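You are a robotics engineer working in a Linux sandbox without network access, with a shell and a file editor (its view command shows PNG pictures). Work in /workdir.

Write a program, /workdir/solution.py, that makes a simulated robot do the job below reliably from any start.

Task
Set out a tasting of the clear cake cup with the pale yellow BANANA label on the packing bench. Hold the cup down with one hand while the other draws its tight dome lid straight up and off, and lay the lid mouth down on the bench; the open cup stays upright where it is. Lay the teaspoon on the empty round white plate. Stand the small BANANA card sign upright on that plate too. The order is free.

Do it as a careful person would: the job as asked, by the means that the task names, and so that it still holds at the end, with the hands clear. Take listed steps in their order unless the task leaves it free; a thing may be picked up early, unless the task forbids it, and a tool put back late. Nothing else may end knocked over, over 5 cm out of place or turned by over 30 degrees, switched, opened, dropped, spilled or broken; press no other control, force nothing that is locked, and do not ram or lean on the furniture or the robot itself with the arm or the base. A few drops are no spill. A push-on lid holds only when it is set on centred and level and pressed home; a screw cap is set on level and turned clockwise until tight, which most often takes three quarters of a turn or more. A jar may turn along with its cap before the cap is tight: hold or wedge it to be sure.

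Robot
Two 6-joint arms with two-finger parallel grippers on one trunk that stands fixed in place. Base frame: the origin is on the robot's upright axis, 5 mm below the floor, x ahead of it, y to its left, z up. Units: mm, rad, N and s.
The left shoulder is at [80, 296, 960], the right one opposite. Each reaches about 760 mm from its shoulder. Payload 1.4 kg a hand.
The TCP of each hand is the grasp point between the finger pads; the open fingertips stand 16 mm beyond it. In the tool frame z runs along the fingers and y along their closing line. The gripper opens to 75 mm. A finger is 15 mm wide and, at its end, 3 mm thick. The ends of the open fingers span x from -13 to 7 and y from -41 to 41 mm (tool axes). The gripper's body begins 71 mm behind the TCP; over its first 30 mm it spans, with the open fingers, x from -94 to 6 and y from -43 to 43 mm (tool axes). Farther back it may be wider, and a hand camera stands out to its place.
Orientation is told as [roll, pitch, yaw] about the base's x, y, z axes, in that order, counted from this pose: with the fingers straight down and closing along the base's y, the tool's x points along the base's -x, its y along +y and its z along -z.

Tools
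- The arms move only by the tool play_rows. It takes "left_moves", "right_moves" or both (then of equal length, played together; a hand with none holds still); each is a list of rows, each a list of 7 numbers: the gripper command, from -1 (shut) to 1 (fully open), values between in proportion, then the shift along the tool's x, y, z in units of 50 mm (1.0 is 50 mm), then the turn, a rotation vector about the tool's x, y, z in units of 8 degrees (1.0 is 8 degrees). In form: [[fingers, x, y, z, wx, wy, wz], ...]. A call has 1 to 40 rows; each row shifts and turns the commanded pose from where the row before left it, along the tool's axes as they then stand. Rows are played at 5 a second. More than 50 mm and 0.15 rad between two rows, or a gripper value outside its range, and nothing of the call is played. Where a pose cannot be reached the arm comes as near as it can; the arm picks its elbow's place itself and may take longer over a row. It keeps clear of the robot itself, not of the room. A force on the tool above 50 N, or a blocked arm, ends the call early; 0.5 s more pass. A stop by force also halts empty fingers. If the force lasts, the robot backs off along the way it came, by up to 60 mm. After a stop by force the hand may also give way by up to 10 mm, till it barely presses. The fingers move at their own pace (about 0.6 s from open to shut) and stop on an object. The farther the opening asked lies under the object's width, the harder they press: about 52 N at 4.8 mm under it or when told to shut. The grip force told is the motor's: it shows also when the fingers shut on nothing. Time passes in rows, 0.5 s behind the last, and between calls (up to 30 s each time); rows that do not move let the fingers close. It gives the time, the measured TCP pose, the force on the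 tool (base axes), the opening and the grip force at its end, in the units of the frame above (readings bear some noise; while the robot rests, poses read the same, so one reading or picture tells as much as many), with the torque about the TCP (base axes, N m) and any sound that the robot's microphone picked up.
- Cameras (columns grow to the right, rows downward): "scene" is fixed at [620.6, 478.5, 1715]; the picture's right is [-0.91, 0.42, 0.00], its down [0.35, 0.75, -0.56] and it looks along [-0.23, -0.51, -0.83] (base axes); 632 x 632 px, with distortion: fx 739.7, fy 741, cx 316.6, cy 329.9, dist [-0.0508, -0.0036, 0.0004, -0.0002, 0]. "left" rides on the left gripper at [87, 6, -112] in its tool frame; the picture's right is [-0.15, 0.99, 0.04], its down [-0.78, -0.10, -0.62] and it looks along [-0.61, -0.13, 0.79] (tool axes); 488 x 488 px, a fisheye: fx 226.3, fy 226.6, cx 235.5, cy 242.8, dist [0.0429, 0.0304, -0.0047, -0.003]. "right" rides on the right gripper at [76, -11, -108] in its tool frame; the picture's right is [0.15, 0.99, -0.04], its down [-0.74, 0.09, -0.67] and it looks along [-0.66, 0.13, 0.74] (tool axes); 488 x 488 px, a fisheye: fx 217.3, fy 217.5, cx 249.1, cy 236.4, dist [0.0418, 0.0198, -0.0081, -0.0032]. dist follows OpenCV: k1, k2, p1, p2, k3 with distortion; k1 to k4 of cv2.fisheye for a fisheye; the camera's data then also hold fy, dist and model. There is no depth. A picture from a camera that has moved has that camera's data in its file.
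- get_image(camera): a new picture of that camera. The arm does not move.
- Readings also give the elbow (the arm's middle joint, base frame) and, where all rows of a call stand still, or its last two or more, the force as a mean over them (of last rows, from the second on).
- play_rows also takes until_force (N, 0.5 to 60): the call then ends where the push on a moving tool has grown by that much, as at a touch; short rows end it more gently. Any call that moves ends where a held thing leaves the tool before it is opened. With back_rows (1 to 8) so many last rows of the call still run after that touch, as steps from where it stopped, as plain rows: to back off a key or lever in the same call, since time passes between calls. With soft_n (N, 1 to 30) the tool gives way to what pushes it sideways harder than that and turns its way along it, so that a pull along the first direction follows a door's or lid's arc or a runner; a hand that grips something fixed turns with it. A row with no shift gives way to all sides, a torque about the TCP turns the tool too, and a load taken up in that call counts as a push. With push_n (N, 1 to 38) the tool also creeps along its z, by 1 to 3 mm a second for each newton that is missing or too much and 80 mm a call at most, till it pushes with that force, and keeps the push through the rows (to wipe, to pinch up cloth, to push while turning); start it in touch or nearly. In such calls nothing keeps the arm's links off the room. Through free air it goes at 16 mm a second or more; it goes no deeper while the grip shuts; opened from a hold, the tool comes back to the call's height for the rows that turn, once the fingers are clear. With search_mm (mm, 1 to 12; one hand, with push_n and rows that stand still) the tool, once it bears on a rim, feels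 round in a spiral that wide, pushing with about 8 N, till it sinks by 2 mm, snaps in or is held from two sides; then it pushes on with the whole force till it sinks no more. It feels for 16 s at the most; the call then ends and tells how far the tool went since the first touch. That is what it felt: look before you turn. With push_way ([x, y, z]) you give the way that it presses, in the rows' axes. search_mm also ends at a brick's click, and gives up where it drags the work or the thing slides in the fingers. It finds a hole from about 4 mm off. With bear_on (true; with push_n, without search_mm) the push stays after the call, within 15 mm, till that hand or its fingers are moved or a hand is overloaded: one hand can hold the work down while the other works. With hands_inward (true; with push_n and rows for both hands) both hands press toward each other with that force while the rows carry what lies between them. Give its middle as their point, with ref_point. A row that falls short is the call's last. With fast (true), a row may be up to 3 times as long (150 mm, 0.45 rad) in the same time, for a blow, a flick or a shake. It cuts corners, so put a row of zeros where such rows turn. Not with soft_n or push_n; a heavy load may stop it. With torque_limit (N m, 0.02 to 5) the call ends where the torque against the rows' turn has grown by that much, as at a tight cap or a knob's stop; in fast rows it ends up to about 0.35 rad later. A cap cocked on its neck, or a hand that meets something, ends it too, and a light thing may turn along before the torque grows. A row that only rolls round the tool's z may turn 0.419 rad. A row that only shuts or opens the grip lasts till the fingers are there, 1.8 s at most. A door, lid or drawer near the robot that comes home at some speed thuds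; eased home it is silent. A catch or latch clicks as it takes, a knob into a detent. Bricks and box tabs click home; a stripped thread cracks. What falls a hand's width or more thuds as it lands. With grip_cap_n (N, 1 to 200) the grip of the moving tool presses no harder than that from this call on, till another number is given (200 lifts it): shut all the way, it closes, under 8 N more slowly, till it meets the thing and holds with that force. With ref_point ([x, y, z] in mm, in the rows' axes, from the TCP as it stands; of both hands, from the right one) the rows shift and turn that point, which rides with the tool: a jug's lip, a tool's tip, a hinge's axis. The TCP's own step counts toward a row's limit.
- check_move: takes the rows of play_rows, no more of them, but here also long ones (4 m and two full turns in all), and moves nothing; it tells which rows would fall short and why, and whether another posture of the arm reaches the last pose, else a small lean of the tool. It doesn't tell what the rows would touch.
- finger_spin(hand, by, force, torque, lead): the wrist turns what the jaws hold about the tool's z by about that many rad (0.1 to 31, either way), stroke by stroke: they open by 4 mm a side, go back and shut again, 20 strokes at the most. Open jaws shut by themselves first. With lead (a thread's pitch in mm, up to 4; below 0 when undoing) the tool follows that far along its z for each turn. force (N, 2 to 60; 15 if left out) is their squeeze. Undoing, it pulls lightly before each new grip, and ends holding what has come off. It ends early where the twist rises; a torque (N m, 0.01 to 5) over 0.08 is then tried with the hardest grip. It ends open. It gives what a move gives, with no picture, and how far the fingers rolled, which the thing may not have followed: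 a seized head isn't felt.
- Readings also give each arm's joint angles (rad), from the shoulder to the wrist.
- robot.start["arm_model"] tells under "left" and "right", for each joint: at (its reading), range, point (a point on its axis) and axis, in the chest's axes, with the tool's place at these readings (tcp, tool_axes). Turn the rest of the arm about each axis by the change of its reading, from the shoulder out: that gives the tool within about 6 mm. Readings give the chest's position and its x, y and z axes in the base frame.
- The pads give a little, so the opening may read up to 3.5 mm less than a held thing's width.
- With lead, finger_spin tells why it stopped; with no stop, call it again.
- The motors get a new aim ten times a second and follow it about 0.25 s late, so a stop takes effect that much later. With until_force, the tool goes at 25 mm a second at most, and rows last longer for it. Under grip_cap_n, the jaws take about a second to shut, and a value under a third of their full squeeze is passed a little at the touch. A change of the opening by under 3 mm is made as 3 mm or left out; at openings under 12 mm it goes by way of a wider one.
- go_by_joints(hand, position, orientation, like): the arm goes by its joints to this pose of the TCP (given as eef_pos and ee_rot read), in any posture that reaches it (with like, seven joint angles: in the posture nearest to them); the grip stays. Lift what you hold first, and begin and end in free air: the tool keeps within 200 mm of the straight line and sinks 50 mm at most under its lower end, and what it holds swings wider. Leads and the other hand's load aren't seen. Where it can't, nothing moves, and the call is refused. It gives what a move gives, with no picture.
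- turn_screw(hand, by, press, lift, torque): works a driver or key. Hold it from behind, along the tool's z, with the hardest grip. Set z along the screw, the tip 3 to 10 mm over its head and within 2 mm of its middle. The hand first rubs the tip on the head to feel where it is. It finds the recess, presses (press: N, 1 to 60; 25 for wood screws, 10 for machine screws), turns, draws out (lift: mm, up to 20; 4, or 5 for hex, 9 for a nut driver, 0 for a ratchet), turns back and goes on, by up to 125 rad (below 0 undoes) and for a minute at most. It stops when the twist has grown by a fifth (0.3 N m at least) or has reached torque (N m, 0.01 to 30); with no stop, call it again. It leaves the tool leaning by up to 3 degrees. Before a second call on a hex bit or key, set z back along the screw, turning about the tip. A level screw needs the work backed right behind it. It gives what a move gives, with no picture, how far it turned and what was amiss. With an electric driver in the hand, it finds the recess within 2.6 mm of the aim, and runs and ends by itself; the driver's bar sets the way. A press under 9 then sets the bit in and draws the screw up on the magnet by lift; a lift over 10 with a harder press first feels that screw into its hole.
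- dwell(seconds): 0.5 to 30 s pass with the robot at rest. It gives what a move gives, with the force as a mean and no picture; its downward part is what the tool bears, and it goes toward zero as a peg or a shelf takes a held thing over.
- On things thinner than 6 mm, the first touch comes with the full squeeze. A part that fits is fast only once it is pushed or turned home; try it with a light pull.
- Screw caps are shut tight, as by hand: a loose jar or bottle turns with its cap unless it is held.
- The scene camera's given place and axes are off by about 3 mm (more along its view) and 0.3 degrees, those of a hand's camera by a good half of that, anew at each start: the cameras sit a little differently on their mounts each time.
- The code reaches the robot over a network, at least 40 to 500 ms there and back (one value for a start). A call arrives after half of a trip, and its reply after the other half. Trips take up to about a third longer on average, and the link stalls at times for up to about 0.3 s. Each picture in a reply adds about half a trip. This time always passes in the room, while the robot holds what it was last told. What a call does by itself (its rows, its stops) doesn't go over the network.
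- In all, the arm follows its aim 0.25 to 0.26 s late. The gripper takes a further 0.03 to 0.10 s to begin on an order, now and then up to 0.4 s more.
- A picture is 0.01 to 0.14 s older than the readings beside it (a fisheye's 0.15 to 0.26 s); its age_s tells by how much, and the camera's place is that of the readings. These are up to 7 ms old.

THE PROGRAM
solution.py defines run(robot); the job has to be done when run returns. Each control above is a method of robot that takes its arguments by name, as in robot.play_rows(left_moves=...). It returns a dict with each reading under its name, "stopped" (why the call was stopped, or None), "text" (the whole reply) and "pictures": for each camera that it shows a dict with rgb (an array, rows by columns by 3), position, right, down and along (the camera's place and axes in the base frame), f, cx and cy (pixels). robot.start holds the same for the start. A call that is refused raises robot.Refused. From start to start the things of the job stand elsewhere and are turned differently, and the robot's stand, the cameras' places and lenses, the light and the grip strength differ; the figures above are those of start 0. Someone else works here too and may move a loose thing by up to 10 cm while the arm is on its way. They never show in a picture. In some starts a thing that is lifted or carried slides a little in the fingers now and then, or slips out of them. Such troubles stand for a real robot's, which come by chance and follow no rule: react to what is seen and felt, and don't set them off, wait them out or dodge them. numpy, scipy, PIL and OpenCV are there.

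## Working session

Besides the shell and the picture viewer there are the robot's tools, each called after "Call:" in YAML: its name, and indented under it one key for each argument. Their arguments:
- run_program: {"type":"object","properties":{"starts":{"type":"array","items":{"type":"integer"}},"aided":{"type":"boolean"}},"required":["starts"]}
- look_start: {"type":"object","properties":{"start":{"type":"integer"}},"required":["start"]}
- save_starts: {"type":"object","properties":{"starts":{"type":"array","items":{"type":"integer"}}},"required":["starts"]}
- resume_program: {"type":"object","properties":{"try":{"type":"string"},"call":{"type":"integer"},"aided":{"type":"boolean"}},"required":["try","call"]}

Start 0 reads:
time: 0.0
left_eef_pos: [298.3, 243.7, 885.3]
left_ee_rot: [-0.011, 0.002, -0.001]
left_wrist_force: [0.5, 0.6, -0.4]
left_wrist_torque: [-0.05, 0.01, 0.0]
left_width: 75.0
left_grip_force: 0.1
left_joint angles: [0.19, 0.131, 0.0, 2.072, 0.939, 1.56, 0.188]
left_elbow: [112.8, 290.0, 1222.1]
right_eef_pos: [306.6, -300.9, 884.5]
right_ee_rot: [-0.005, -0.005, 0.004]
right_wrist_force: [0.3, 0.2, 0.0]
right_wrist_torque: [-0.03, 0.01, 0.02]
right_width: 75.0
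right_grip_force: 0.1
right_joint angles: [0.0, 0.138, 0.0, 2.066, 0.934, 1.576, -0.003]
right_elbow: [116.0, -300.2, 1221.9]
chest position: [0.1, 0.1, 959.9]
chest axes: [[1.0, 0.0, 0.0], [0.0, 1.0, 0.0], [0.0, 0.0, 1.0]]
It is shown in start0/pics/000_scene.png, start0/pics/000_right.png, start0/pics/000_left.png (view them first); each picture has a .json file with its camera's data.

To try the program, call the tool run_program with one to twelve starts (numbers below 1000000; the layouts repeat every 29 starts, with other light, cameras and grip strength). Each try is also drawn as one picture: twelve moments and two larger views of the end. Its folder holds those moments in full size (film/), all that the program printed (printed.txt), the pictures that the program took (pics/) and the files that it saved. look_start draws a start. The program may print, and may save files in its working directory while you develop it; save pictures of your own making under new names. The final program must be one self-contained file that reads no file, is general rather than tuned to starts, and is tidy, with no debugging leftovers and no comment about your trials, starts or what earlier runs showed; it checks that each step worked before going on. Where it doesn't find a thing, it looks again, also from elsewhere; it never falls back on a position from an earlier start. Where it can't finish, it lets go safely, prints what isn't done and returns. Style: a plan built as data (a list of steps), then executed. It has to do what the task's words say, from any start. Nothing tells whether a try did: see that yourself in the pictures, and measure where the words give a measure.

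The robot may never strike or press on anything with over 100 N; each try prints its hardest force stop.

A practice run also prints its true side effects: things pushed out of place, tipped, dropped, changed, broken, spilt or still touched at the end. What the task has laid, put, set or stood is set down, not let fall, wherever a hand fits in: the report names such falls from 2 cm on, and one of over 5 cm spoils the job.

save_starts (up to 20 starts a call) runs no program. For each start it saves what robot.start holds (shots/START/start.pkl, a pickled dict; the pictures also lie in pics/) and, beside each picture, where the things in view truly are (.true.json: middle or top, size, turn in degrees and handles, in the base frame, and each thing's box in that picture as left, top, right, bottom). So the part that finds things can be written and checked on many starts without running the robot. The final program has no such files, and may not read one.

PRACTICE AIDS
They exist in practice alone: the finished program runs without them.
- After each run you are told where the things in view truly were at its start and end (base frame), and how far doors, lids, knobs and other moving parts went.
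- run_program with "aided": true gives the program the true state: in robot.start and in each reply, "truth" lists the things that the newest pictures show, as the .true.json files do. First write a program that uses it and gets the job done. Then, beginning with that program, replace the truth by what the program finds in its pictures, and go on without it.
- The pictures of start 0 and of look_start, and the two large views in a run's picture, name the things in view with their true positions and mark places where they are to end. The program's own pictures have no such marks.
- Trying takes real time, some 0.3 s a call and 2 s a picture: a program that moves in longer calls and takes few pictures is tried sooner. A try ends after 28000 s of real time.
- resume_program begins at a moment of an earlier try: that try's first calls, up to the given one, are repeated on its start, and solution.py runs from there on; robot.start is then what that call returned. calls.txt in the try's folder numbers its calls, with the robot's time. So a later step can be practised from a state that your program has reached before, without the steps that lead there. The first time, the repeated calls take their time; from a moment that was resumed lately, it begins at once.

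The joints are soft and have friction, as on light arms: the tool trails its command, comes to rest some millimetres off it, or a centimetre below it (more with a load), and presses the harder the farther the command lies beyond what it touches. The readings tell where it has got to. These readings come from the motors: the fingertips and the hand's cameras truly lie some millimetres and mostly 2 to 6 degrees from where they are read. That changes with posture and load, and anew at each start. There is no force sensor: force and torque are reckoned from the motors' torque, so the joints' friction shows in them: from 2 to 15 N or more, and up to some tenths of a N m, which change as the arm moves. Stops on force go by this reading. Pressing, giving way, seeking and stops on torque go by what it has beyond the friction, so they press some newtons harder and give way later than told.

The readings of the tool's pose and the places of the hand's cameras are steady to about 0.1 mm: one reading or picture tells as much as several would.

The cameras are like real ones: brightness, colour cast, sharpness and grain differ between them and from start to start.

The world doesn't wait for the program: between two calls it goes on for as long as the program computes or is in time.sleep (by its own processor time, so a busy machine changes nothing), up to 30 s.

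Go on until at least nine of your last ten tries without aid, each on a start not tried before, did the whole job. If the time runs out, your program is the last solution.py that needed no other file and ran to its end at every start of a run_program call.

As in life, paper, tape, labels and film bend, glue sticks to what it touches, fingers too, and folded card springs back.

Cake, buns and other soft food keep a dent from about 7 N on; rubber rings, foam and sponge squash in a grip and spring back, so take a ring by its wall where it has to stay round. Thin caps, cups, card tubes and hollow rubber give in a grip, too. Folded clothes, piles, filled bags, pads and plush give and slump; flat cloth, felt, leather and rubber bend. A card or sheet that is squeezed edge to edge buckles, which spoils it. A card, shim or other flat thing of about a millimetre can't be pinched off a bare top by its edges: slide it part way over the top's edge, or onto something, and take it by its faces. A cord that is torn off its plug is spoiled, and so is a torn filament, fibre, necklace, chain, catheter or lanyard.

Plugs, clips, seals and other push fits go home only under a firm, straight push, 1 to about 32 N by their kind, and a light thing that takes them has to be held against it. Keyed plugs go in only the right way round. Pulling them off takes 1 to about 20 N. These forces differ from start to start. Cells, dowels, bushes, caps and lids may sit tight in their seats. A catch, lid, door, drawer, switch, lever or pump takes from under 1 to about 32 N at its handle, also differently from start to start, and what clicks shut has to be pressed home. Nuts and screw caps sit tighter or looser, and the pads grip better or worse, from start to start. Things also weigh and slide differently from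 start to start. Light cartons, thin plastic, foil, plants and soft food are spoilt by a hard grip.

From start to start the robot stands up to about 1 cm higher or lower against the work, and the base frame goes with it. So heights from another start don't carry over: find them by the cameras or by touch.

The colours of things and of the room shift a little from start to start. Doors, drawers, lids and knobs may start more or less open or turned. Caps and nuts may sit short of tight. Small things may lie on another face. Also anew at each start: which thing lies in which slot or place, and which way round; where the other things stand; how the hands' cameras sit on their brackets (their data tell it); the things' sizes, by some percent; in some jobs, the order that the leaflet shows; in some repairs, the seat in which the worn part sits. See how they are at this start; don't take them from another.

```bash
cd /workdir && ls -laR . | head -50 && cat start0/pics/*.json
```

```text
.:
total 16
drwxr-xr-x  4 agent agent 4096 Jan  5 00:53 .
drwxr-xr-x 22 root  root  4096 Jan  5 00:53 ..
drwxr-xr-x  2 agent agent 4096 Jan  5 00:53 pics
drwxr-xr-x  3 agent agent 4096 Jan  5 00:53 start0

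./pics:
total 8
drwxr-xr-x 2 agent agent 4096 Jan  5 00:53 .
drwxr-xr-x 4 agent agent 4096 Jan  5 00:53 ..

./start0:
total 12
drwxr-xr-x 3 agent agent 4096 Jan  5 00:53 .
drwxr-xr-x 4 agent agent 4096 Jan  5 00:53 ..
drwxr-xr-x 2 agent agent 4096 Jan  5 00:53 pics

./start0/pics:
total 1144
drwxr-xr-x 2 agent agent   4096 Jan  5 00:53 .
drwxr-xr-x 3 agent agent   4096 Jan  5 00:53 ..
-rw-r--r-- 1 agent agent    270 Jan  1  1970 000_left.json
-rw-r--r-- 1 agent agent 344839 Jan  1  1970 000_left.png
-rw-r--r-- 1 agent agent    273 Jan  1  1970 000_right.json
-rw-r--r-- 1 agent agent 303367 Jan  1  1970 000_right.png
-rw-r--r-- 1 agent agent    276 Jan  1  1970 000_scene.json
-rw-r--r-- 1 agent agent 494295 Jan  1  1970 000_scene.png
{"position": [211.4, 251.7, 996.9], "right": [0.156, 0.9864, -0.0522], "down": [0.7819, -0.091, 0.6168], "along": [0.6036, -0.137, -0.7854], "f": 226.3, "cx": 235.5, "cy": 242.8, "fy": 226.6, "dist": [0.0429, 0.0304, -0.0047, -0.003], "model": "fisheye", "age_s": 0.182}{"position": [230.0, -312.2, 993.1], "right": [-0.1564, 0.9871, 0.0339], "down": [0.7362, 0.0936, 0.6703], "along": [0.6584, 0.1298, -0.7414], "f": 217.3, "cx": 249.1, "cy": 236.4, "fy": 217.5, "dist": [0.0418, 0.0198, -0.0081, -0.0032], "model": "fisheye", "age_s": 0.256}{"position": [620.6, 478.5, 1715.0], "right": [-0.9073, 0.4204, 0.0], "down": [0.3487, 0.7526, -0.5585], "along": [-0.2348, -0.5068, -0.8295], "f": 739.7, "cx": 316.6, "cy": 329.9, "fy": 741.0, "dist": [-0.0508, -0.0036, 0.0004, -0.0002, 0], "model": "radial", "age_s": 0.058}
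```

View /workdir/start0/pics/000_scene.png

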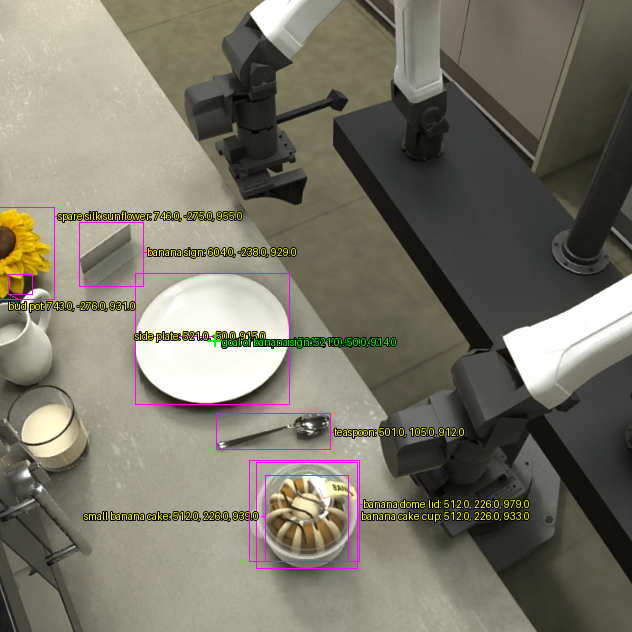

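View /workdir/start0/pics/000_right.png

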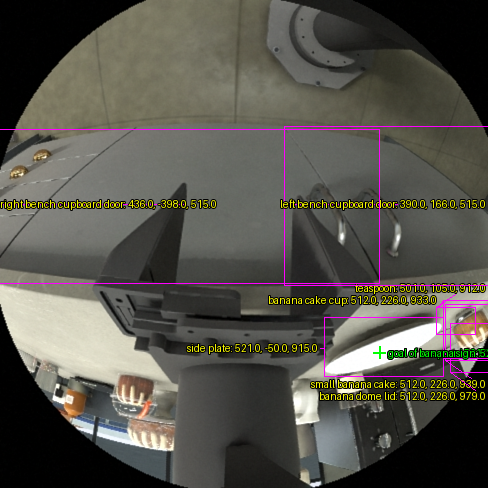

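View /workdir/start0/pics/000_left.png

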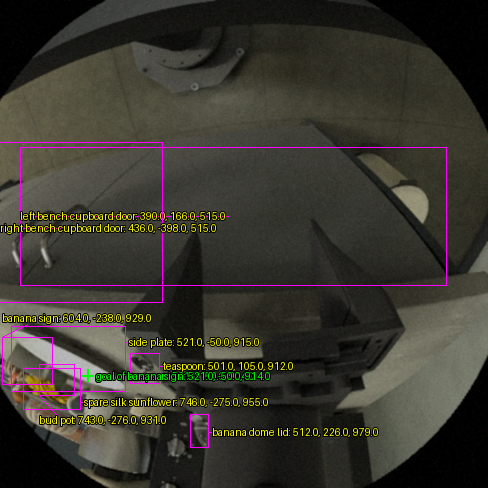

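Call:
save_starts:
  starts: [0,1,2,3,4,5,6,7,8,9,10,11,12,13,14,15,16,17,18,19]

```text
shots/0: start.pkl, pics/000_scene.true.json, pics/000_right.true.json, pics/000_left.true.json
shots/1: start.pkl, pics/000_scene.true.json, pics/000_right.true.json, pics/000_left.true.json
shots/2: start.pkl, pics/000_scene.true.json, pics/000_right.true.json, pics/000_left.true.json
shots/3: start.pkl, pics/000_scene.true.json, pics/000_right.true.json, pics/000_left.true.json
shots/4: start.pkl, pics/000_scene.true.json, pics/000_right.true.json, pics/000_left.true.json
shots/5: start.pkl, pics/000_scene.true.json, pics/000_right.true.json, pics/000_left.true.json
shots/6: start.pkl, pics/000_scene.true.json, pics/000_right.true.json, pics/000_left.true.json
shots/7: start.pkl, pics/000_scene.true.json, pics/000_right.true.json, pics/000_left.true.json
shots/8: start.pkl, pics/000_scene.true.json, pics/000_right.true.json, pics/000_left.true.json
shots/9: start.pkl, pics/000_scene.true.json, pics/000_right.true.json, pics/000_left.true.json
shots/10: start.pkl, pics/000_scene.true.json, pics/000_right.true.json, pics/000_left.true.json
shots/11: start.pkl, pics/000_scene.true.json, pics/000_right.true.json, pics/000_left.true.json
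shots/12: start.pkl, pics/000_scene.true.json, pics/000_right.true.json, pics/000_left.true.json
shots/13: start.pkl, pics/000_scene.true.json, pics/000_right.true.json, pics/000_left.true.json
shots/14: start.pkl, pics/000_scene.true.json, pics/000_right.true.json, pics/000_left.true.json
shots/15: start.pkl, pics/000_scene.true.json, pics/000_right.true.json, pics/000_left.true.json
shots/16: start.pkl, pics/000_scene.true.json, pics/000_right.true.json, pics/000_left.true.json
shots/17: start.pkl, pics/000_scene.true.json, pics/000_right.true.json, pics/000_left.true.json
shots/18: start.pkl, pics/000_scene.true.json, pics/000_right.true.json, pics/000_left.true.json
shots/19: start.pkl, pics/000_scene.true.json, pics/000_right.true.json, pics/000_left.true.json
```

```bash
cd /workdir && ls shots/0 shots/0/pics && cat shots/0/pics/000_scene.true.json && python3 -c "
import pickle
d=pickle.load(open('shots/0/start.pkl','rb'))
for k,v in d.items():
    if k=='pictures':
        for c,p in v.items(): print(c,{a:(b if a!='rgb' else b.shape) for a,b in p.items()})
    else: print(k,repr(v))
"; nproc; free -g; python3 -V; pip list 2>/dev/null
```

```text
shots/0:
pics
start.pkl

shots/0/pics:
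000_left.json
000_left.png
000_left.true.json
000_right.json
000_right.png
000_right.true.json
000_scene.json
000_scene.png
000_scene.true.json
{"time_s": 0.0, "things": [{"name": "banana cake cup", "centre": [512.0, 226.0, 933.0], "size": [101.0, 96.0, 56.0], "yaw": -97.0, "tilt": 0, "foot_top_z": [904.0, 961.0], "box": [256, 462, 357, 568]}, {"name": "teaspoon", "centre": [501.0, 105.0, 912.0], "size": [140.0, 29.0, 14.0], "yaw": 168.0, "tilt": 0, "foot_top_z": [905.0, 919.0], "handles": [[520.0, 101.0, 911.0]], "box": [216, 413, 330, 449]}, {"name": "side plate", "centre": [521.0, -50.0, 915.0], "size": [200.0, 197.0, 20.0], "yaw": 94.0, "tilt": 0, "foot_top_z": [905.0, 925.0], "box": [135, 273, 289, 404]}, {"name": "banana sign", "centre": [604.0, -238.0, 929.0], "size": [88.0, 29.0, 49.0], "yaw": 22.0, "tilt": 0, "foot_top_z": [905.0, 954.0], "box": [79, 222, 143, 286]}, {"name": "small banana cake", "centre": [512.0, 226.0, 939.0], "size": [85.0, 85.0, 61.0], "yaw": -69.0, "tilt": 0, "foot_top_z": [908.0, 969.0], "box": [265, 475, 348, 561]}, {"name": "banana dome lid", "centre": [512.0, 226.0, 979.0], "size": [111.0, 111.0, 37.0], "yaw": -97.0, "tilt": 0, "foot_top_z": [961.0, 998.0], "box": [249, 460, 359, 561]}, {"name": "left bench cupboard door", "centre": [390.0, 166.0, 515.0], "handles": [[361.0, -74.0, 752.0]], "moves": "turns", "axis": [0.0, 0.0, -1.0], "pivot": [358.0, 448.0, 514.0], "now": 0.0, "shut_open": [0.0, 108.0]}, {"name": "right bench cupboard door", "centre": [436.0, -398.0, 515.0], "handles": [[368.0, -167.0, 752.0]], "moves": "turns", "axis": [0.0, 0.0, 1.0], "pivot": [451.0, -682.0, 514.0], "now": 0.0, "shut_open": [0.0, 108.0]}, {"name": "spare silk sunflower", "centre": [746.0, -275.0, 955.0], "size": [169.0, 163.0, 80.0], "yaw": 95.0, "tilt":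 2, "foot_top_z": [917.0, 994.0], "box": [-19, 207, 54, 299]}, {"name": "bud pot", "centre": [743.0, -276.0, 931.0], "size": [60.0, 60.0, 52.0], "yaw": 95.0, "tilt": 0, "foot_top_z": [905.0, 957.0], "box": [8, 274, 32, 294]}]}stopped None
text 'time: 0.0\nleft_eef_pos: [298.3, 243.7, 885.3]\nleft_ee_rot: [-0.011, 0.002, -0.001]\nleft_wrist_force: [0.5, 0.6, -0.4]\nleft_wrist_torque: [-0.05, 0.01, 0.0]\nleft_width: 75.0\nleft_grip_force: 0.1\nleft_joint angles: [0.19, 0.131, 0.0, 2.072, 0.939, 1.56, 0.188]\nleft_elbow: [112.8, 290.0, 1222.1]\nright_eef_pos: [306.6, -300.9, 884.5]\nright_ee_rot: [-0.005, -0.005, 0.004]\nright_wrist_force: [0.3, 0.2, 0.0]\nright_wrist_torque: [-0.03, 0.01, 0.02]\nright_width: 75.0\nright_grip_force: 0.1\nright_joint angles: [0.0, 0.138, 0.0, 2.066, 0.934, 1.576, -0.003]\nright_elbow: [116.0, -300.2, 1221.9]\nchest position: [0.1, 0.1, 959.9]\nchest axes: [[1.0, 0.0, 0.0], [0.0, 1.0, 0.0], [0.0, 0.0, 1.0]]'
time 0.0
left_eef_pos [298.3, 243.7, 885.3]
left_ee_rot [-0.011, 0.002, -0.001]
left_wrist_force [0.5, 0.6, -0.4]
left_wrist_torque [-0.05, 0.01, 0.0]
left_width 75.0
left_grip_force 0.1
left_joint angles [0.19, 0.131, 0.0, 2.072, 0.939, 1.56, 0.188]
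left_elbow [112.8, 290.0, 1222.1]
right_eef_pos [306.6, -300.9, 884.5]
right_ee_rot [-0.005, -0.005, 0.004]
right_wrist_force [0.3, 0.2, 0.0]
right_wrist_torque [-0.03, 0.01, 0.02]
right_width 75.0
right_grip_force 0.1
right_joint angles [0.0, 0.138, 0.0, 2.066, 0.934, 1.576, -0.003]
right_elbow [116.0, -300.2, 1221.9]
chest position [0.1, 0.1, 959.9]
chest axes [[1.0, 0.0, 0.0], [0.0, 1.0, 0.0], [0.0, 0.0, 1.0]]
scene {'position': array([ 620.6,  478.5, 1715. ]), 'right': array([-0.9073,  0.4204,  0.    ]), 'down': array([ 0.3487,  0.7526, -0.5585]), 'along': array([-0.2348, -0.5068, -0.8295]), 'f': 739.7, 'cx': 316.6, 'cy': 329.9, 'fy': 741.0, 'dist': array([-0.0508, -0.0036,  0.0004, -0.0002,  0.    ]), 'model': 'radial', 'age_s': 0.058, 'rgb': (632, 632, 3)}
right {'position': array([ 230. , -312.2,  993.1]), 'right': array([-0.1564,  0.9871,  0.0339]), 'down': array([0.7362, 0.0936, 0.6703]), 'along': array([ 0.6584,  0.1298, -0.7414]), 'f': 217.3, 'cx': 249.1, 'cy': 236.4, 'fy': 217.5, 'dist': array([ 0.0418,  0.0198, -0.0081, -0.0032]), 'model': 'fisheye', 'age_s': 0.256, 'rgb': (488, 488, 3)}
left {'position': array([211.4, 251.7, 996.9]), 'right': array([ 0.156 ,  0.9864, -0.0522]), 'down': array([ 0.7819, -0.091 ,  0.6168]), 'along': array([ 0.6036, -0.137 , -0.7854]), 'f': 226.3, 'cx': 235.5, 'cy': 242.8, 'fy': 226.6, 'dist': array([ 0.0429,  0.0304, -0.0047, -0.003 ]), 'model': 'fisheye', 'age_s': 0.182, 'rgb': (488, 488, 3)}
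arm_model {'left': {'at': [0.19042, 0.13055, 0.0, 2.07136, 0.93846, 1.5598, 0.18884], 'range': [[-2.58309, 3.01942], [-1.53589, 2.05949], [0.0, 0.0], [0.03491, 3.05433], [-1.53589, 1.53589], [0.03491, 3.10669], [-2.05949, 2.05949]], 'point': [[60.0, 300.0, -40.9], [79.6, 296.2, 0.0], [79.6, 296.2, 0.0], [113.4, 289.7, 261.8], [342.4, 245.5, 165.6], [381.3, 238.1, 91.7], [342.4, 245.1, 56.3]], 'axis': [[0.0, 0.0, -1.0], [0.1893, 0.9819, 0.0], [0.0, 0.0, 0.0], [0.1893, 0.9819, 0.0], [0.1893, 0.9819, 0.0], [0.9819, -0.1893, 0.0012], [0.0009, 0.0111, 0.9999]], 'slides': [False, False, False, False, False, False, False], 'tcp': [298.3, 243.8, -74.6], 'tool_axes': [[-1.0, 0.0016, 0.0009], [0.0016, 0.9999, -0.0111], [-0.0009, -0.0111, -0.9999]]}, 'right': {'at': [-0.00017, 0.13771, 0.0, 2.0663, 0.93288, 1.57551, -0.00367], 'range': [[-2.58309, 3.01942], [-1.53589, 2.05949], [0.0, 0.0], [0.03491, 3.05433], [-1.53589, 1.53589], [0.03491, 3.10669], [-2.05949, 2.05949]], 'point': [[60.0, -300.0, -40.9], [80.0, -300.0, 0.0], [80.0, -300.0, 0.0], [116.2, -300.0, 261.5], [349.2, -300.0, 164.9], [389.1, -300.1, 91.1], [349.8, -300.2, 55.6]], 'axis': [[0.0, 0.0, 1.0], [0.0002, 1.0, 0.0], [0.0, 0.0, 0.0], [0.0002, 1.0, 0.0], [0.0002, 1.0, 0.0], [-1.0, 0.0002, -0.0047], [0.0047, -0.0048, -1.0]], 'slides': [False, False, False, False, False, False, False], 'tcp': [306.4, -301.0, -75.6], 'tool_axes': [[-1.0, -0.0035, -0.0047], [-0.0035, 1.0, -0.0048], [0.0047, -0.0048, -1.0]]}}
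2
               total        used        free      shared  buff/cache   available
Mem:               3           0           3           0           0           3
Swap:              0           0           0
Python 3.13.15
```

Call:
save_starts:
  starts: [20,21,22,23,24,25,26,27,28,29,30,31,32,33,34,35,36,37,38,39]

```text
shots/20: start.pkl, pics/000_scene.true.json, pics/000_right.true.json, pics/000_left.true.json
shots/21: start.pkl, pics/000_scene.true.json, pics/000_right.true.json, pics/000_left.true.json
shots/22: start.pkl, pics/000_scene.true.json, pics/000_right.true.json, pics/000_left.true.json
shots/23: start.pkl, pics/000_scene.true.json, pics/000_right.true.json, pics/000_left.true.json
shots/24: start.pkl, pics/000_scene.true.json, pics/000_right.true.json, pics/000_left.true.json
shots/25: start.pkl, pics/000_scene.true.json, pics/000_right.true.json, pics/000_left.true.json
shots/26: start.pkl, pics/000_scene.true.json, pics/000_right.true.json, pics/000_left.true.json
shots/27: start.pkl, pics/000_scene.true.json, pics/000_right.true.json, pics/000_left.true.json
shots/28: start.pkl, pics/000_scene.true.json, pics/000_right.true.json, pics/000_left.true.json
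shots/29: start.pkl, pics/000_scene.true.json, pics/000_right.true.json, pics/000_left.true.json
shots/30: start.pkl, pics/000_scene.true.json, pics/000_right.true.json, pics/000_left.true.json
shots/31: start.pkl, pics/000_scene.true.json, pics/000_right.true.json, pics/000_left.true.json
shots/32: start.pkl, pics/000_scene.true.json, pics/000_right.true.json, pics/000_left.true.json
shots/33: start.pkl, pics/000_scene.true.json, pics/000_right.true.json, pics/000_left.true.json
shots/34: start.pkl, pics/000_scene.true.json, pics/000_right.true.json, pics/000_left.true.json
shots/35: start.pkl, pics/000_scene.true.json, pics/000_right.true.json, pics/000_left.true.json
shots/36: start.pkl, pics/000_scene.true.json, pics/000_right.true.json, pics/000_left.true.json
shots/37: start.pkl, pics/000_scene.true.json, pics/000_right.true.json, pics/000_left.true.json
shots/38: start.pkl, pics/000_scene.true.json, pics/000_right.true.json, pics/000_left.true.json
shots/39: start.pkl, pics/000_scene.true.json, pics/000_right.true.json, pics/000_left.true.json
```

```bash
cd /workdir && mkdir -p dev && cat > dev/mont.py <<'E'
import sys,cv2,numpy as np
def mont(ims,cols,out,scale=1.0,labels=None):
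    ims=[cv2.resize(i,None,fx=scale,fy=scale,interpolation=cv2.INTER_AREA if scale<1 else cv2.INTER_CUBIC) for i in ims]
    h=max(i.shape[0] for i in ims);w=max(i.shape[1] for i in ims)
    rows=(len(ims)+cols-1)//cols
    M=np.zeros((rows*h,cols*w,3),np.uint8)
    for k,i in enumerate(ims):
        r,c=divmod(k,cols);M[r*h:r*h+i.shape[0],c*w:c*w+i.shape[1]]=i
        if labels is not None: cv2.putText(M,str(labels[k]),(c*w+4,r*h+18),0,0.6,(0,0,255),2)
    cv2.imwrite(out,M)
E
python3 -c "
import sys;sys.path.insert(0,'dev')
from mont import *
for a in (0,12,24):
    mont([cv2.imread(f'shots/{s}/pics/000_scene.png') for s in range(a,a+12)],4,f'dev/m{a}.png',0.75,list(range(a,a+12)))
import json
for s in range(40):
    t={x['name']:x for x in json.load(open(f'shots/{s}/pics/000_scene.true.json'))['things']}
    c=json.load(open(f'shots/{s}/pics/000_scene.json'))
    print(s,c['position'],c['along'],c['f'])
    for n in ('banana cake cup','banana dome lid','teaspoon','side plate','banana sign'):
        x=t.pop(n,None)
        print('   ',n,None if x is None else (x['centre'],x['size'],x['yaw'],x['tilt'],x['foot_top_z']))
    print('    others',[(n,x['centre']) for n,x in t.items() if 'door' not in n and 'small banana' not in n])
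" > dev/list.txt; head -100 dev/list.txt
```

```text
0 [620.6, 478.5, 1715.0] [-0.2348, -0.5068, -0.8295] 739.7
    banana cake cup ([512.0, 226.0, 933.0], [101.0, 96.0, 56.0], -97.0, 0, [904.0, 961.0])
    banana dome lid ([512.0, 226.0, 979.0], [111.0, 111.0, 37.0], -97.0, 0, [961.0, 998.0])
    teaspoon ([501.0, 105.0, 912.0], [140.0, 29.0, 14.0], 168.0, 0, [905.0, 919.0])
    side plate ([521.0, -50.0, 915.0], [200.0, 197.0, 20.0], 94.0, 0, [905.0, 925.0])
    banana sign ([604.0, -238.0, 929.0], [88.0, 29.0, 49.0], 22.0, 0, [905.0, 954.0])
    others [('spare silk sunflower', [746.0, -275.0, 955.0]), ('bud pot', [743.0, -276.0, 931.0])]
1 [879.4, 322.4, 1702.2] [-0.5055, -0.3129, -0.8041] 689.2
    banana cake cup ([551.0, 293.0, 933.0], [101.0, 96.0, 56.0], -76.0, 0, [904.0, 961.0])
    banana dome lid ([551.0, 293.0, 979.0], [111.0, 111.0, 37.0], -76.0, 0, [961.0, 998.0])
    teaspoon ([458.0, 120.0, 912.0], [140.0, 29.0, 14.0], 176.0, 0, [905.0, 919.0])
    side plate ([537.0, -34.0, 915.0], [200.0, 197.0, 20.0], 12.0, 0, [905.0, 925.0])
    banana sign ([515.0, -254.0, 929.0], [86.0, 28.0, 48.0], -121.0, 0, [905.0, 953.0])
    others [('glass of glaze', [696.0, 115.0, 947.0])]
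2 [503.7, 554.4, 1673.1] [-0.1054, -0.5787, -0.8087] 837.8
    banana cake cup ([551.0, 234.0, 919.0], [101.0, 96.0, 56.0], -87.0, 0, [891.0, 947.0])
    banana dome lid ([551.0, 234.0, 966.0], [111.0, 111.0, 37.0], -87.0, 0, [947.0, 984.0])
    teaspoon ([553.0, 118.0, 898.0], [140.0, 29.0, 14.0], 5.0, 0, [891.0, 905.0])
    side plate ([495.0, -54.0, 901.0], [200.0, 197.0, 20.0], 11.0, 0, [891.0, 911.0])
    banana sign ([556.0, -291.0, 916.0], [87.0, 28.0, 49.0], 32.0, 0, [891.0, 940.0])
    others [('spare silk sunflower', [725.0, -303.0, 942.0]), ('bud pot', [722.0, -303.0, 917.0]), ('cream jug', [683.0, -131.0, 941.0]), ('glass of glaze', [661.0, 70.0, 934.0])]
3 [434.0, 526.8, 1740.3] [-0.0325, -0.5006, -0.865] 714.1
    banana cake cup ([537.0, 323.0, 937.0], [101.0, 96.0, 56.0], -76.0, 0, [909.0, 965.0])
    banana dome lid ([537.0, 323.0, 983.0], [111.0, 111.0, 37.0], -76.0, 0, [965.0, 1002.0])
    teaspoon ([521.0, 182.0, 916.0], [140.0, 29.0, 14.0], -145.0, 0, [909.0, 923.0])
    side plate ([511.0, -54.0, 919.0], [200.0, 197.0, 20.0], 92.0, 0, [909.0, 929.0])
    banana sign ([503.0, -332.0, 933.0], [86.0, 28.0, 48.0], 92.0, 0, [909.0, 957.0])
    others [('glass of glaze', [670.0, 105.0, 951.0])]
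4 [490.9, 533.1, 1749.3] [-0.089, -0.5142, -0.853] 829.5
    banana cake cup ([518.0, 263.0, 938.0], [101.0, 96.0, 56.0], -79.0, 0, [910.0, 966.0])
    banana dome lid ([518.0, 263.0, 985.0], [111.0, 111.0, 37.0], -79.0, 0, [966.0, 1003.0])
    teaspoon ([569.0, 113.0, 917.0], [140.0, 29.0, 14.0], -56.0, 0, [910.0, 924.0])
    side plate ([543.0, -49.0, 920.0], [200.0, 197.0, 20.0], 102.0, 0, [910.0, 930.0])
    banana sign ([584.0, -225.0, 934.0], [88.0, 29.0, 49.0], 15.0, 0, [910.0, 959.0])
    others [('bud pot', [743.0, -277.0, 936.0]), ('spare silk sunflower', [745.0, -276.0, 961.0])]
5 [518.2, 458.2, 1768.3] [-0.1154, -0.4898, -0.8642] 833.6
    banana cake cup ([563.0, 204.0, 929.0], [101.0, 96.0, 56.0], -98.0, 0, [901.0, 957.0])
    banana dome lid ([563.0, 204.0, 976.0], [111.0, 111.0, 37.0], -98.0, 0, [957.0, 994.0])
    teaspoon ([539.0, 33.0, 908.0], [140.0, 29.0, 14.0], -4.0, 0, [901.0, 915.0])
    side plate ([484.0, -140.0, 911.0], [200.0, 197.0, 20.0], 91.0, 0, [901.0, 921.0])
    banana sign ([544.0, -360.0, 926.0], [91.0, 30.0, 51.0], -40.0, 0, [901.0, 952.0])
    others [('cream jug', [687.0, -193.0, 951.0]), ('bud pot', [732.0, -357.0, 927.0]), ('spare silk sunflower', [735.0, -357.0, 952.0]), ('carrot cake cup', [688.0, -532.0, 929.0]), ('small carrot cake', [688.0, -532.0, 935.0])]
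6 [1369.7, 580.0, 1655.5] [-0.7122, -0.4942, -0.4985] 816.2
    banana cake cup ([592.0, 240.0, 934.0], [101.0, 96.0, 56.0], -69.0, 0, [906.0, 962.0])
    banana dome lid ([592.0, 240.0, 981.0], [111.0, 111.0, 37.0], -69.0, 0, [962.0, 999.0])
    teaspoon ([525.0, 67.0, 913.0], [140.0, 29.0, 14.0], -30.0, 0, [906.0, 920.0])
    side plate ([549.0, -160.0, 916.0], [200.0, 197.0, 20.0], 89.0, 0, [906.0, 926.0])
    banana sign ([641.0, -328.0, 931.0], [89.0, 29.0, 50.0], 128.0, 0, [906.0, 956.0])
    others [('cream jug', [747.0, -124.0, 956.0]), ('carrot cake cup', [785.0, -490.0, 934.0]), ('small carrot cake', [785.0, -490.0, 940.0]), ('bud pot', [831.0, -279.0, 932.0]), ('spare silk sunflower', [834.0, -278.0, 957.0]), ('carrot dome lid', [785.0, -490.0, 981.0])]
7 [851.5, -619.4, 1535.0] [-0.4896, 0.6365, -0.596] 688.9
    banana cake cup ([511.0, 146.0, 938.0], [101.0, 96.0, 56.0], -79.0, 0, [909.0, 966.0])
    banana dome lid ([511.0, 146.0, 984.0], [111.0, 111.0, 37.0], -79.0, 0, [966.0, 1003.0])
    teaspoon ([409.0, 35.0, 917.0], [140.0, 29.0, 14.0], 135.0, 0, [910.0, 924.0])
    side plate ([460.0, -155.0, 920.0], [200.0, 197.0, 20.0], 89.0, 0, [910.0, 930.0])
    banana sign ([514.0, -306.0, 935.0], [91.0, 30.0, 51.0], -132.0, 0, [910.0, 960.0])
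    others [('carrot dome lid', [595.0, -594.0, 984.0]), ('small carrot cake', [595.0, -594.0, 944.0]), ('carrot cake cup', [595.0, -594.0, 938.0])]
8 [839.0, 62.7, 1740.8] [-0.5393, -0.0851, -0.8378] 694.9
    banana cake cup ([532.0, 207.0, 936.0], [101.0, 96.0, 56.0], -109.0, 0, [907.0, 964.0])
    banana dome lid ([532.0, 207.0, 982.0], [111.0, 111.0, 37.0], -109.0, 0, [964.0, 1001.0])
    teaspoon ([402.0, 137.0, 915.0], [140.0, 29.0, 14.0], 81.0, 0, [908.0, 922.0])
    side plate ([433.0, -55.0, 918.0], [200.0, 197.0, 20.0], 9.0, 0, [908.0, 928.0])
    banana sign ([465.0, -252.0, 933.0], [90.0, 29.0, 50.0], 133.0, 0, [908.0, 958.0])
    others [('bud pot', [706.0, -319.0, 934.0]), ('spare silk sunflower', [709.0, -318.0, 958.0]), ('cream jug', [678.0, -148.0, 958.0]), ('carrot cake cup', [671.0, -523.0, 936.0]), ('small carrot cake', [671.0, -523.0, 942.0]), ('carrot dome lid', [671.0, -523.0, 982.0])]
9 [600.6, 667.5, 1620.4] [-0.1441, -0.6589, -0.7383] 716.9
    banana cake cup ([628.0, 318.0, 927.0], [101.0, 96.0, 56.0], -91.0, 0, [899.0, 955.0])
    banana dome lid ([628.0, 318.0, 974.0], [111.0, 111.0, 37.0], -91.0, 0, [955.0, 992.0])
    teaspoon ([597.0, 178.0, 906.0], [140.0, 29.0, 14.0], 19.0, 0, [899.0, 913.0])
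    side plate ([547.0, -65.0, 909.0], [200.0, 197.0, 20.0], 74.0, 0, [899.0, 919.0])
    banana sign ([514.0, -249.0, 924.0], [89.0, 29.0, 50.0], -85.0, 0, [899.0, 949.0])
    others [('carrot cake cup', [772.0, -457.0, 927.0]), ('small carrot cake', [772.0, -457.0, 933.0]), ('glass of glaze', [773.0, 142.0, 942.0]), ('carrot dome lid', [772.0, -457.0, 974.0]), ('spare silk sunflower', [821.0, -211.0, 950.0]), ('bud pot', [818.0, -211.0, 925.0])]
10 [628.0, 510.3, 1694.3] [-0.2523, -0.5845, -0.7712] 769.0
    banana cake cup ([530.0, 148.0, 929.0], [101.0, 96.0, 56.0], -81.0, 0, [901.0, 957.0])
    banana dome lid ([530.0, 148.0, 976.0], [111.0, 111.0, 37.0], -81.0, 0, [957.0, 994.0])
    teaspoon ([442.0, 79.0, 908.0], [140.0, 29.0, 14.0], 84.0, 0, [901.0, 915.0])
    side plate ([515.0, -150.0, 911.0], [200.0, 197.0, 20.0], -45.0, 0, [901.0, 921.0])
    banana sign ([538.0, -318.0, 926.0], [89.0, 29.0, 50.0], -108.0, 0, [901.0, 951.0])
    others [('cream jug', [700.0, -248.0, 951.0])]
11 [1082.2, 26.3, 1612.0] [-0.7459, -0.122, -0.6548] 582.9
    banana cake cup ([547.0, 204.0, 930.0], [101.0, 96.0, 56.0], -87.0, 0, [901.0, 958.0])
    banana dome lid ([547.0, 204.0, 976.0], [111.0, 111.0, 37.0], -87.0, 0, [958.0, 995.0])
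    teaspoon ([413.0, 108.0, 909.0], [140.0, 29.0, 14.0], 101.0, 0, [902.0, 916.0])
    side plate ([475.0, -241.0, 912.0], [200.0, 197.0, 20.0], -102.0, 0, [902.0, 922.0])
    banana sign ([550.0, -412.0, 926.0], [87.0, 28.0, 49.0], -176.0, 0, [902.0, 950.0])
    others [('cream jug', [655.0, -145.0, 952.0]), ('bud pot', [747.0, -342.0, 928.0]), ('spare silk sunflower', [750.0, -341.0, 952.0])]
12 [945.3, 79.9, 1736.8] [-0.6077, -0.0886, -0.7892] 711.0
    banana cake cup ([556.0, 232.0, 930.0], [101.0, 96.0, 56.0], -80.0, 0, [902.0, 958.0])
    banana dome lid ([556.0, 232.0, 977.0], [111.0, 111.0, 37.0], -80.0, 0, [959.0, 996.0])
    teaspoon ([531.0, 78.0, 909.0], [140.0, 29.0, 14.0], 152.0, 0, [902.0, 917.0])
    side plate ([443.0, -65.0, 912.0], [200.0, 197.0, 20.0], 60.0, 0, [902.0, 922.0])
    banana sign ([351.0, -303.0, 927.0], [90.0, 29.0, 50.0], -129.0, 0, [902.0, 952.0])
    others [('carrot dome lid', [589.0, -586.0, 977.0]), ('small carrot cake', [589.0, -586.0, 937.0]), ('carrot cake cup', [589.0, -586.0, 930.0])]
13 [891.9, 232.4, 1756.5] [-0.5281, -0.2235, -0.8193] 717.3
    banana cake cup ([560.0, 272.0, 924.0], [101.0, 96.0, 56.0], -111.0, 0, [896.0, 953.0])
    banana dome lid ([560.0, 272.0, 971.0], [111.0, 111.0, 37.0], -111.0, 0, [953.0, 990.0])
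    teaspoon ([461.0, 116.0, 904.0], [140.0, 29.0, 14.0], 17.0, 0, [896.0, 911.0])
    side plate ([473.0, -97.0, 906.0], [200.0, 197.0, 20.0], -9.0, 0, [896.0, 916.0])
    banana sign ([446.0, -258.0, 922.0], [92.0, 30.0, 51.0], 129.0, 0, [896.0, 948.0])
    others [('carrot dome lid', [600.0, -546.0, 971.0]), ('small carrot cake', [600.0, -546.0, 931.0]), ('carrot cake cup', [600.0, -546.0, 924.0])]
14 [781.5, 723.5, 1796.8] [-0.2683, -0.569, -0.7773] 837.8
    banana cake cup ([626.0, 349.0, 931.0], [101.0, 96.0, 56.0], -108.0, 0, [903.0, 959.0])
```

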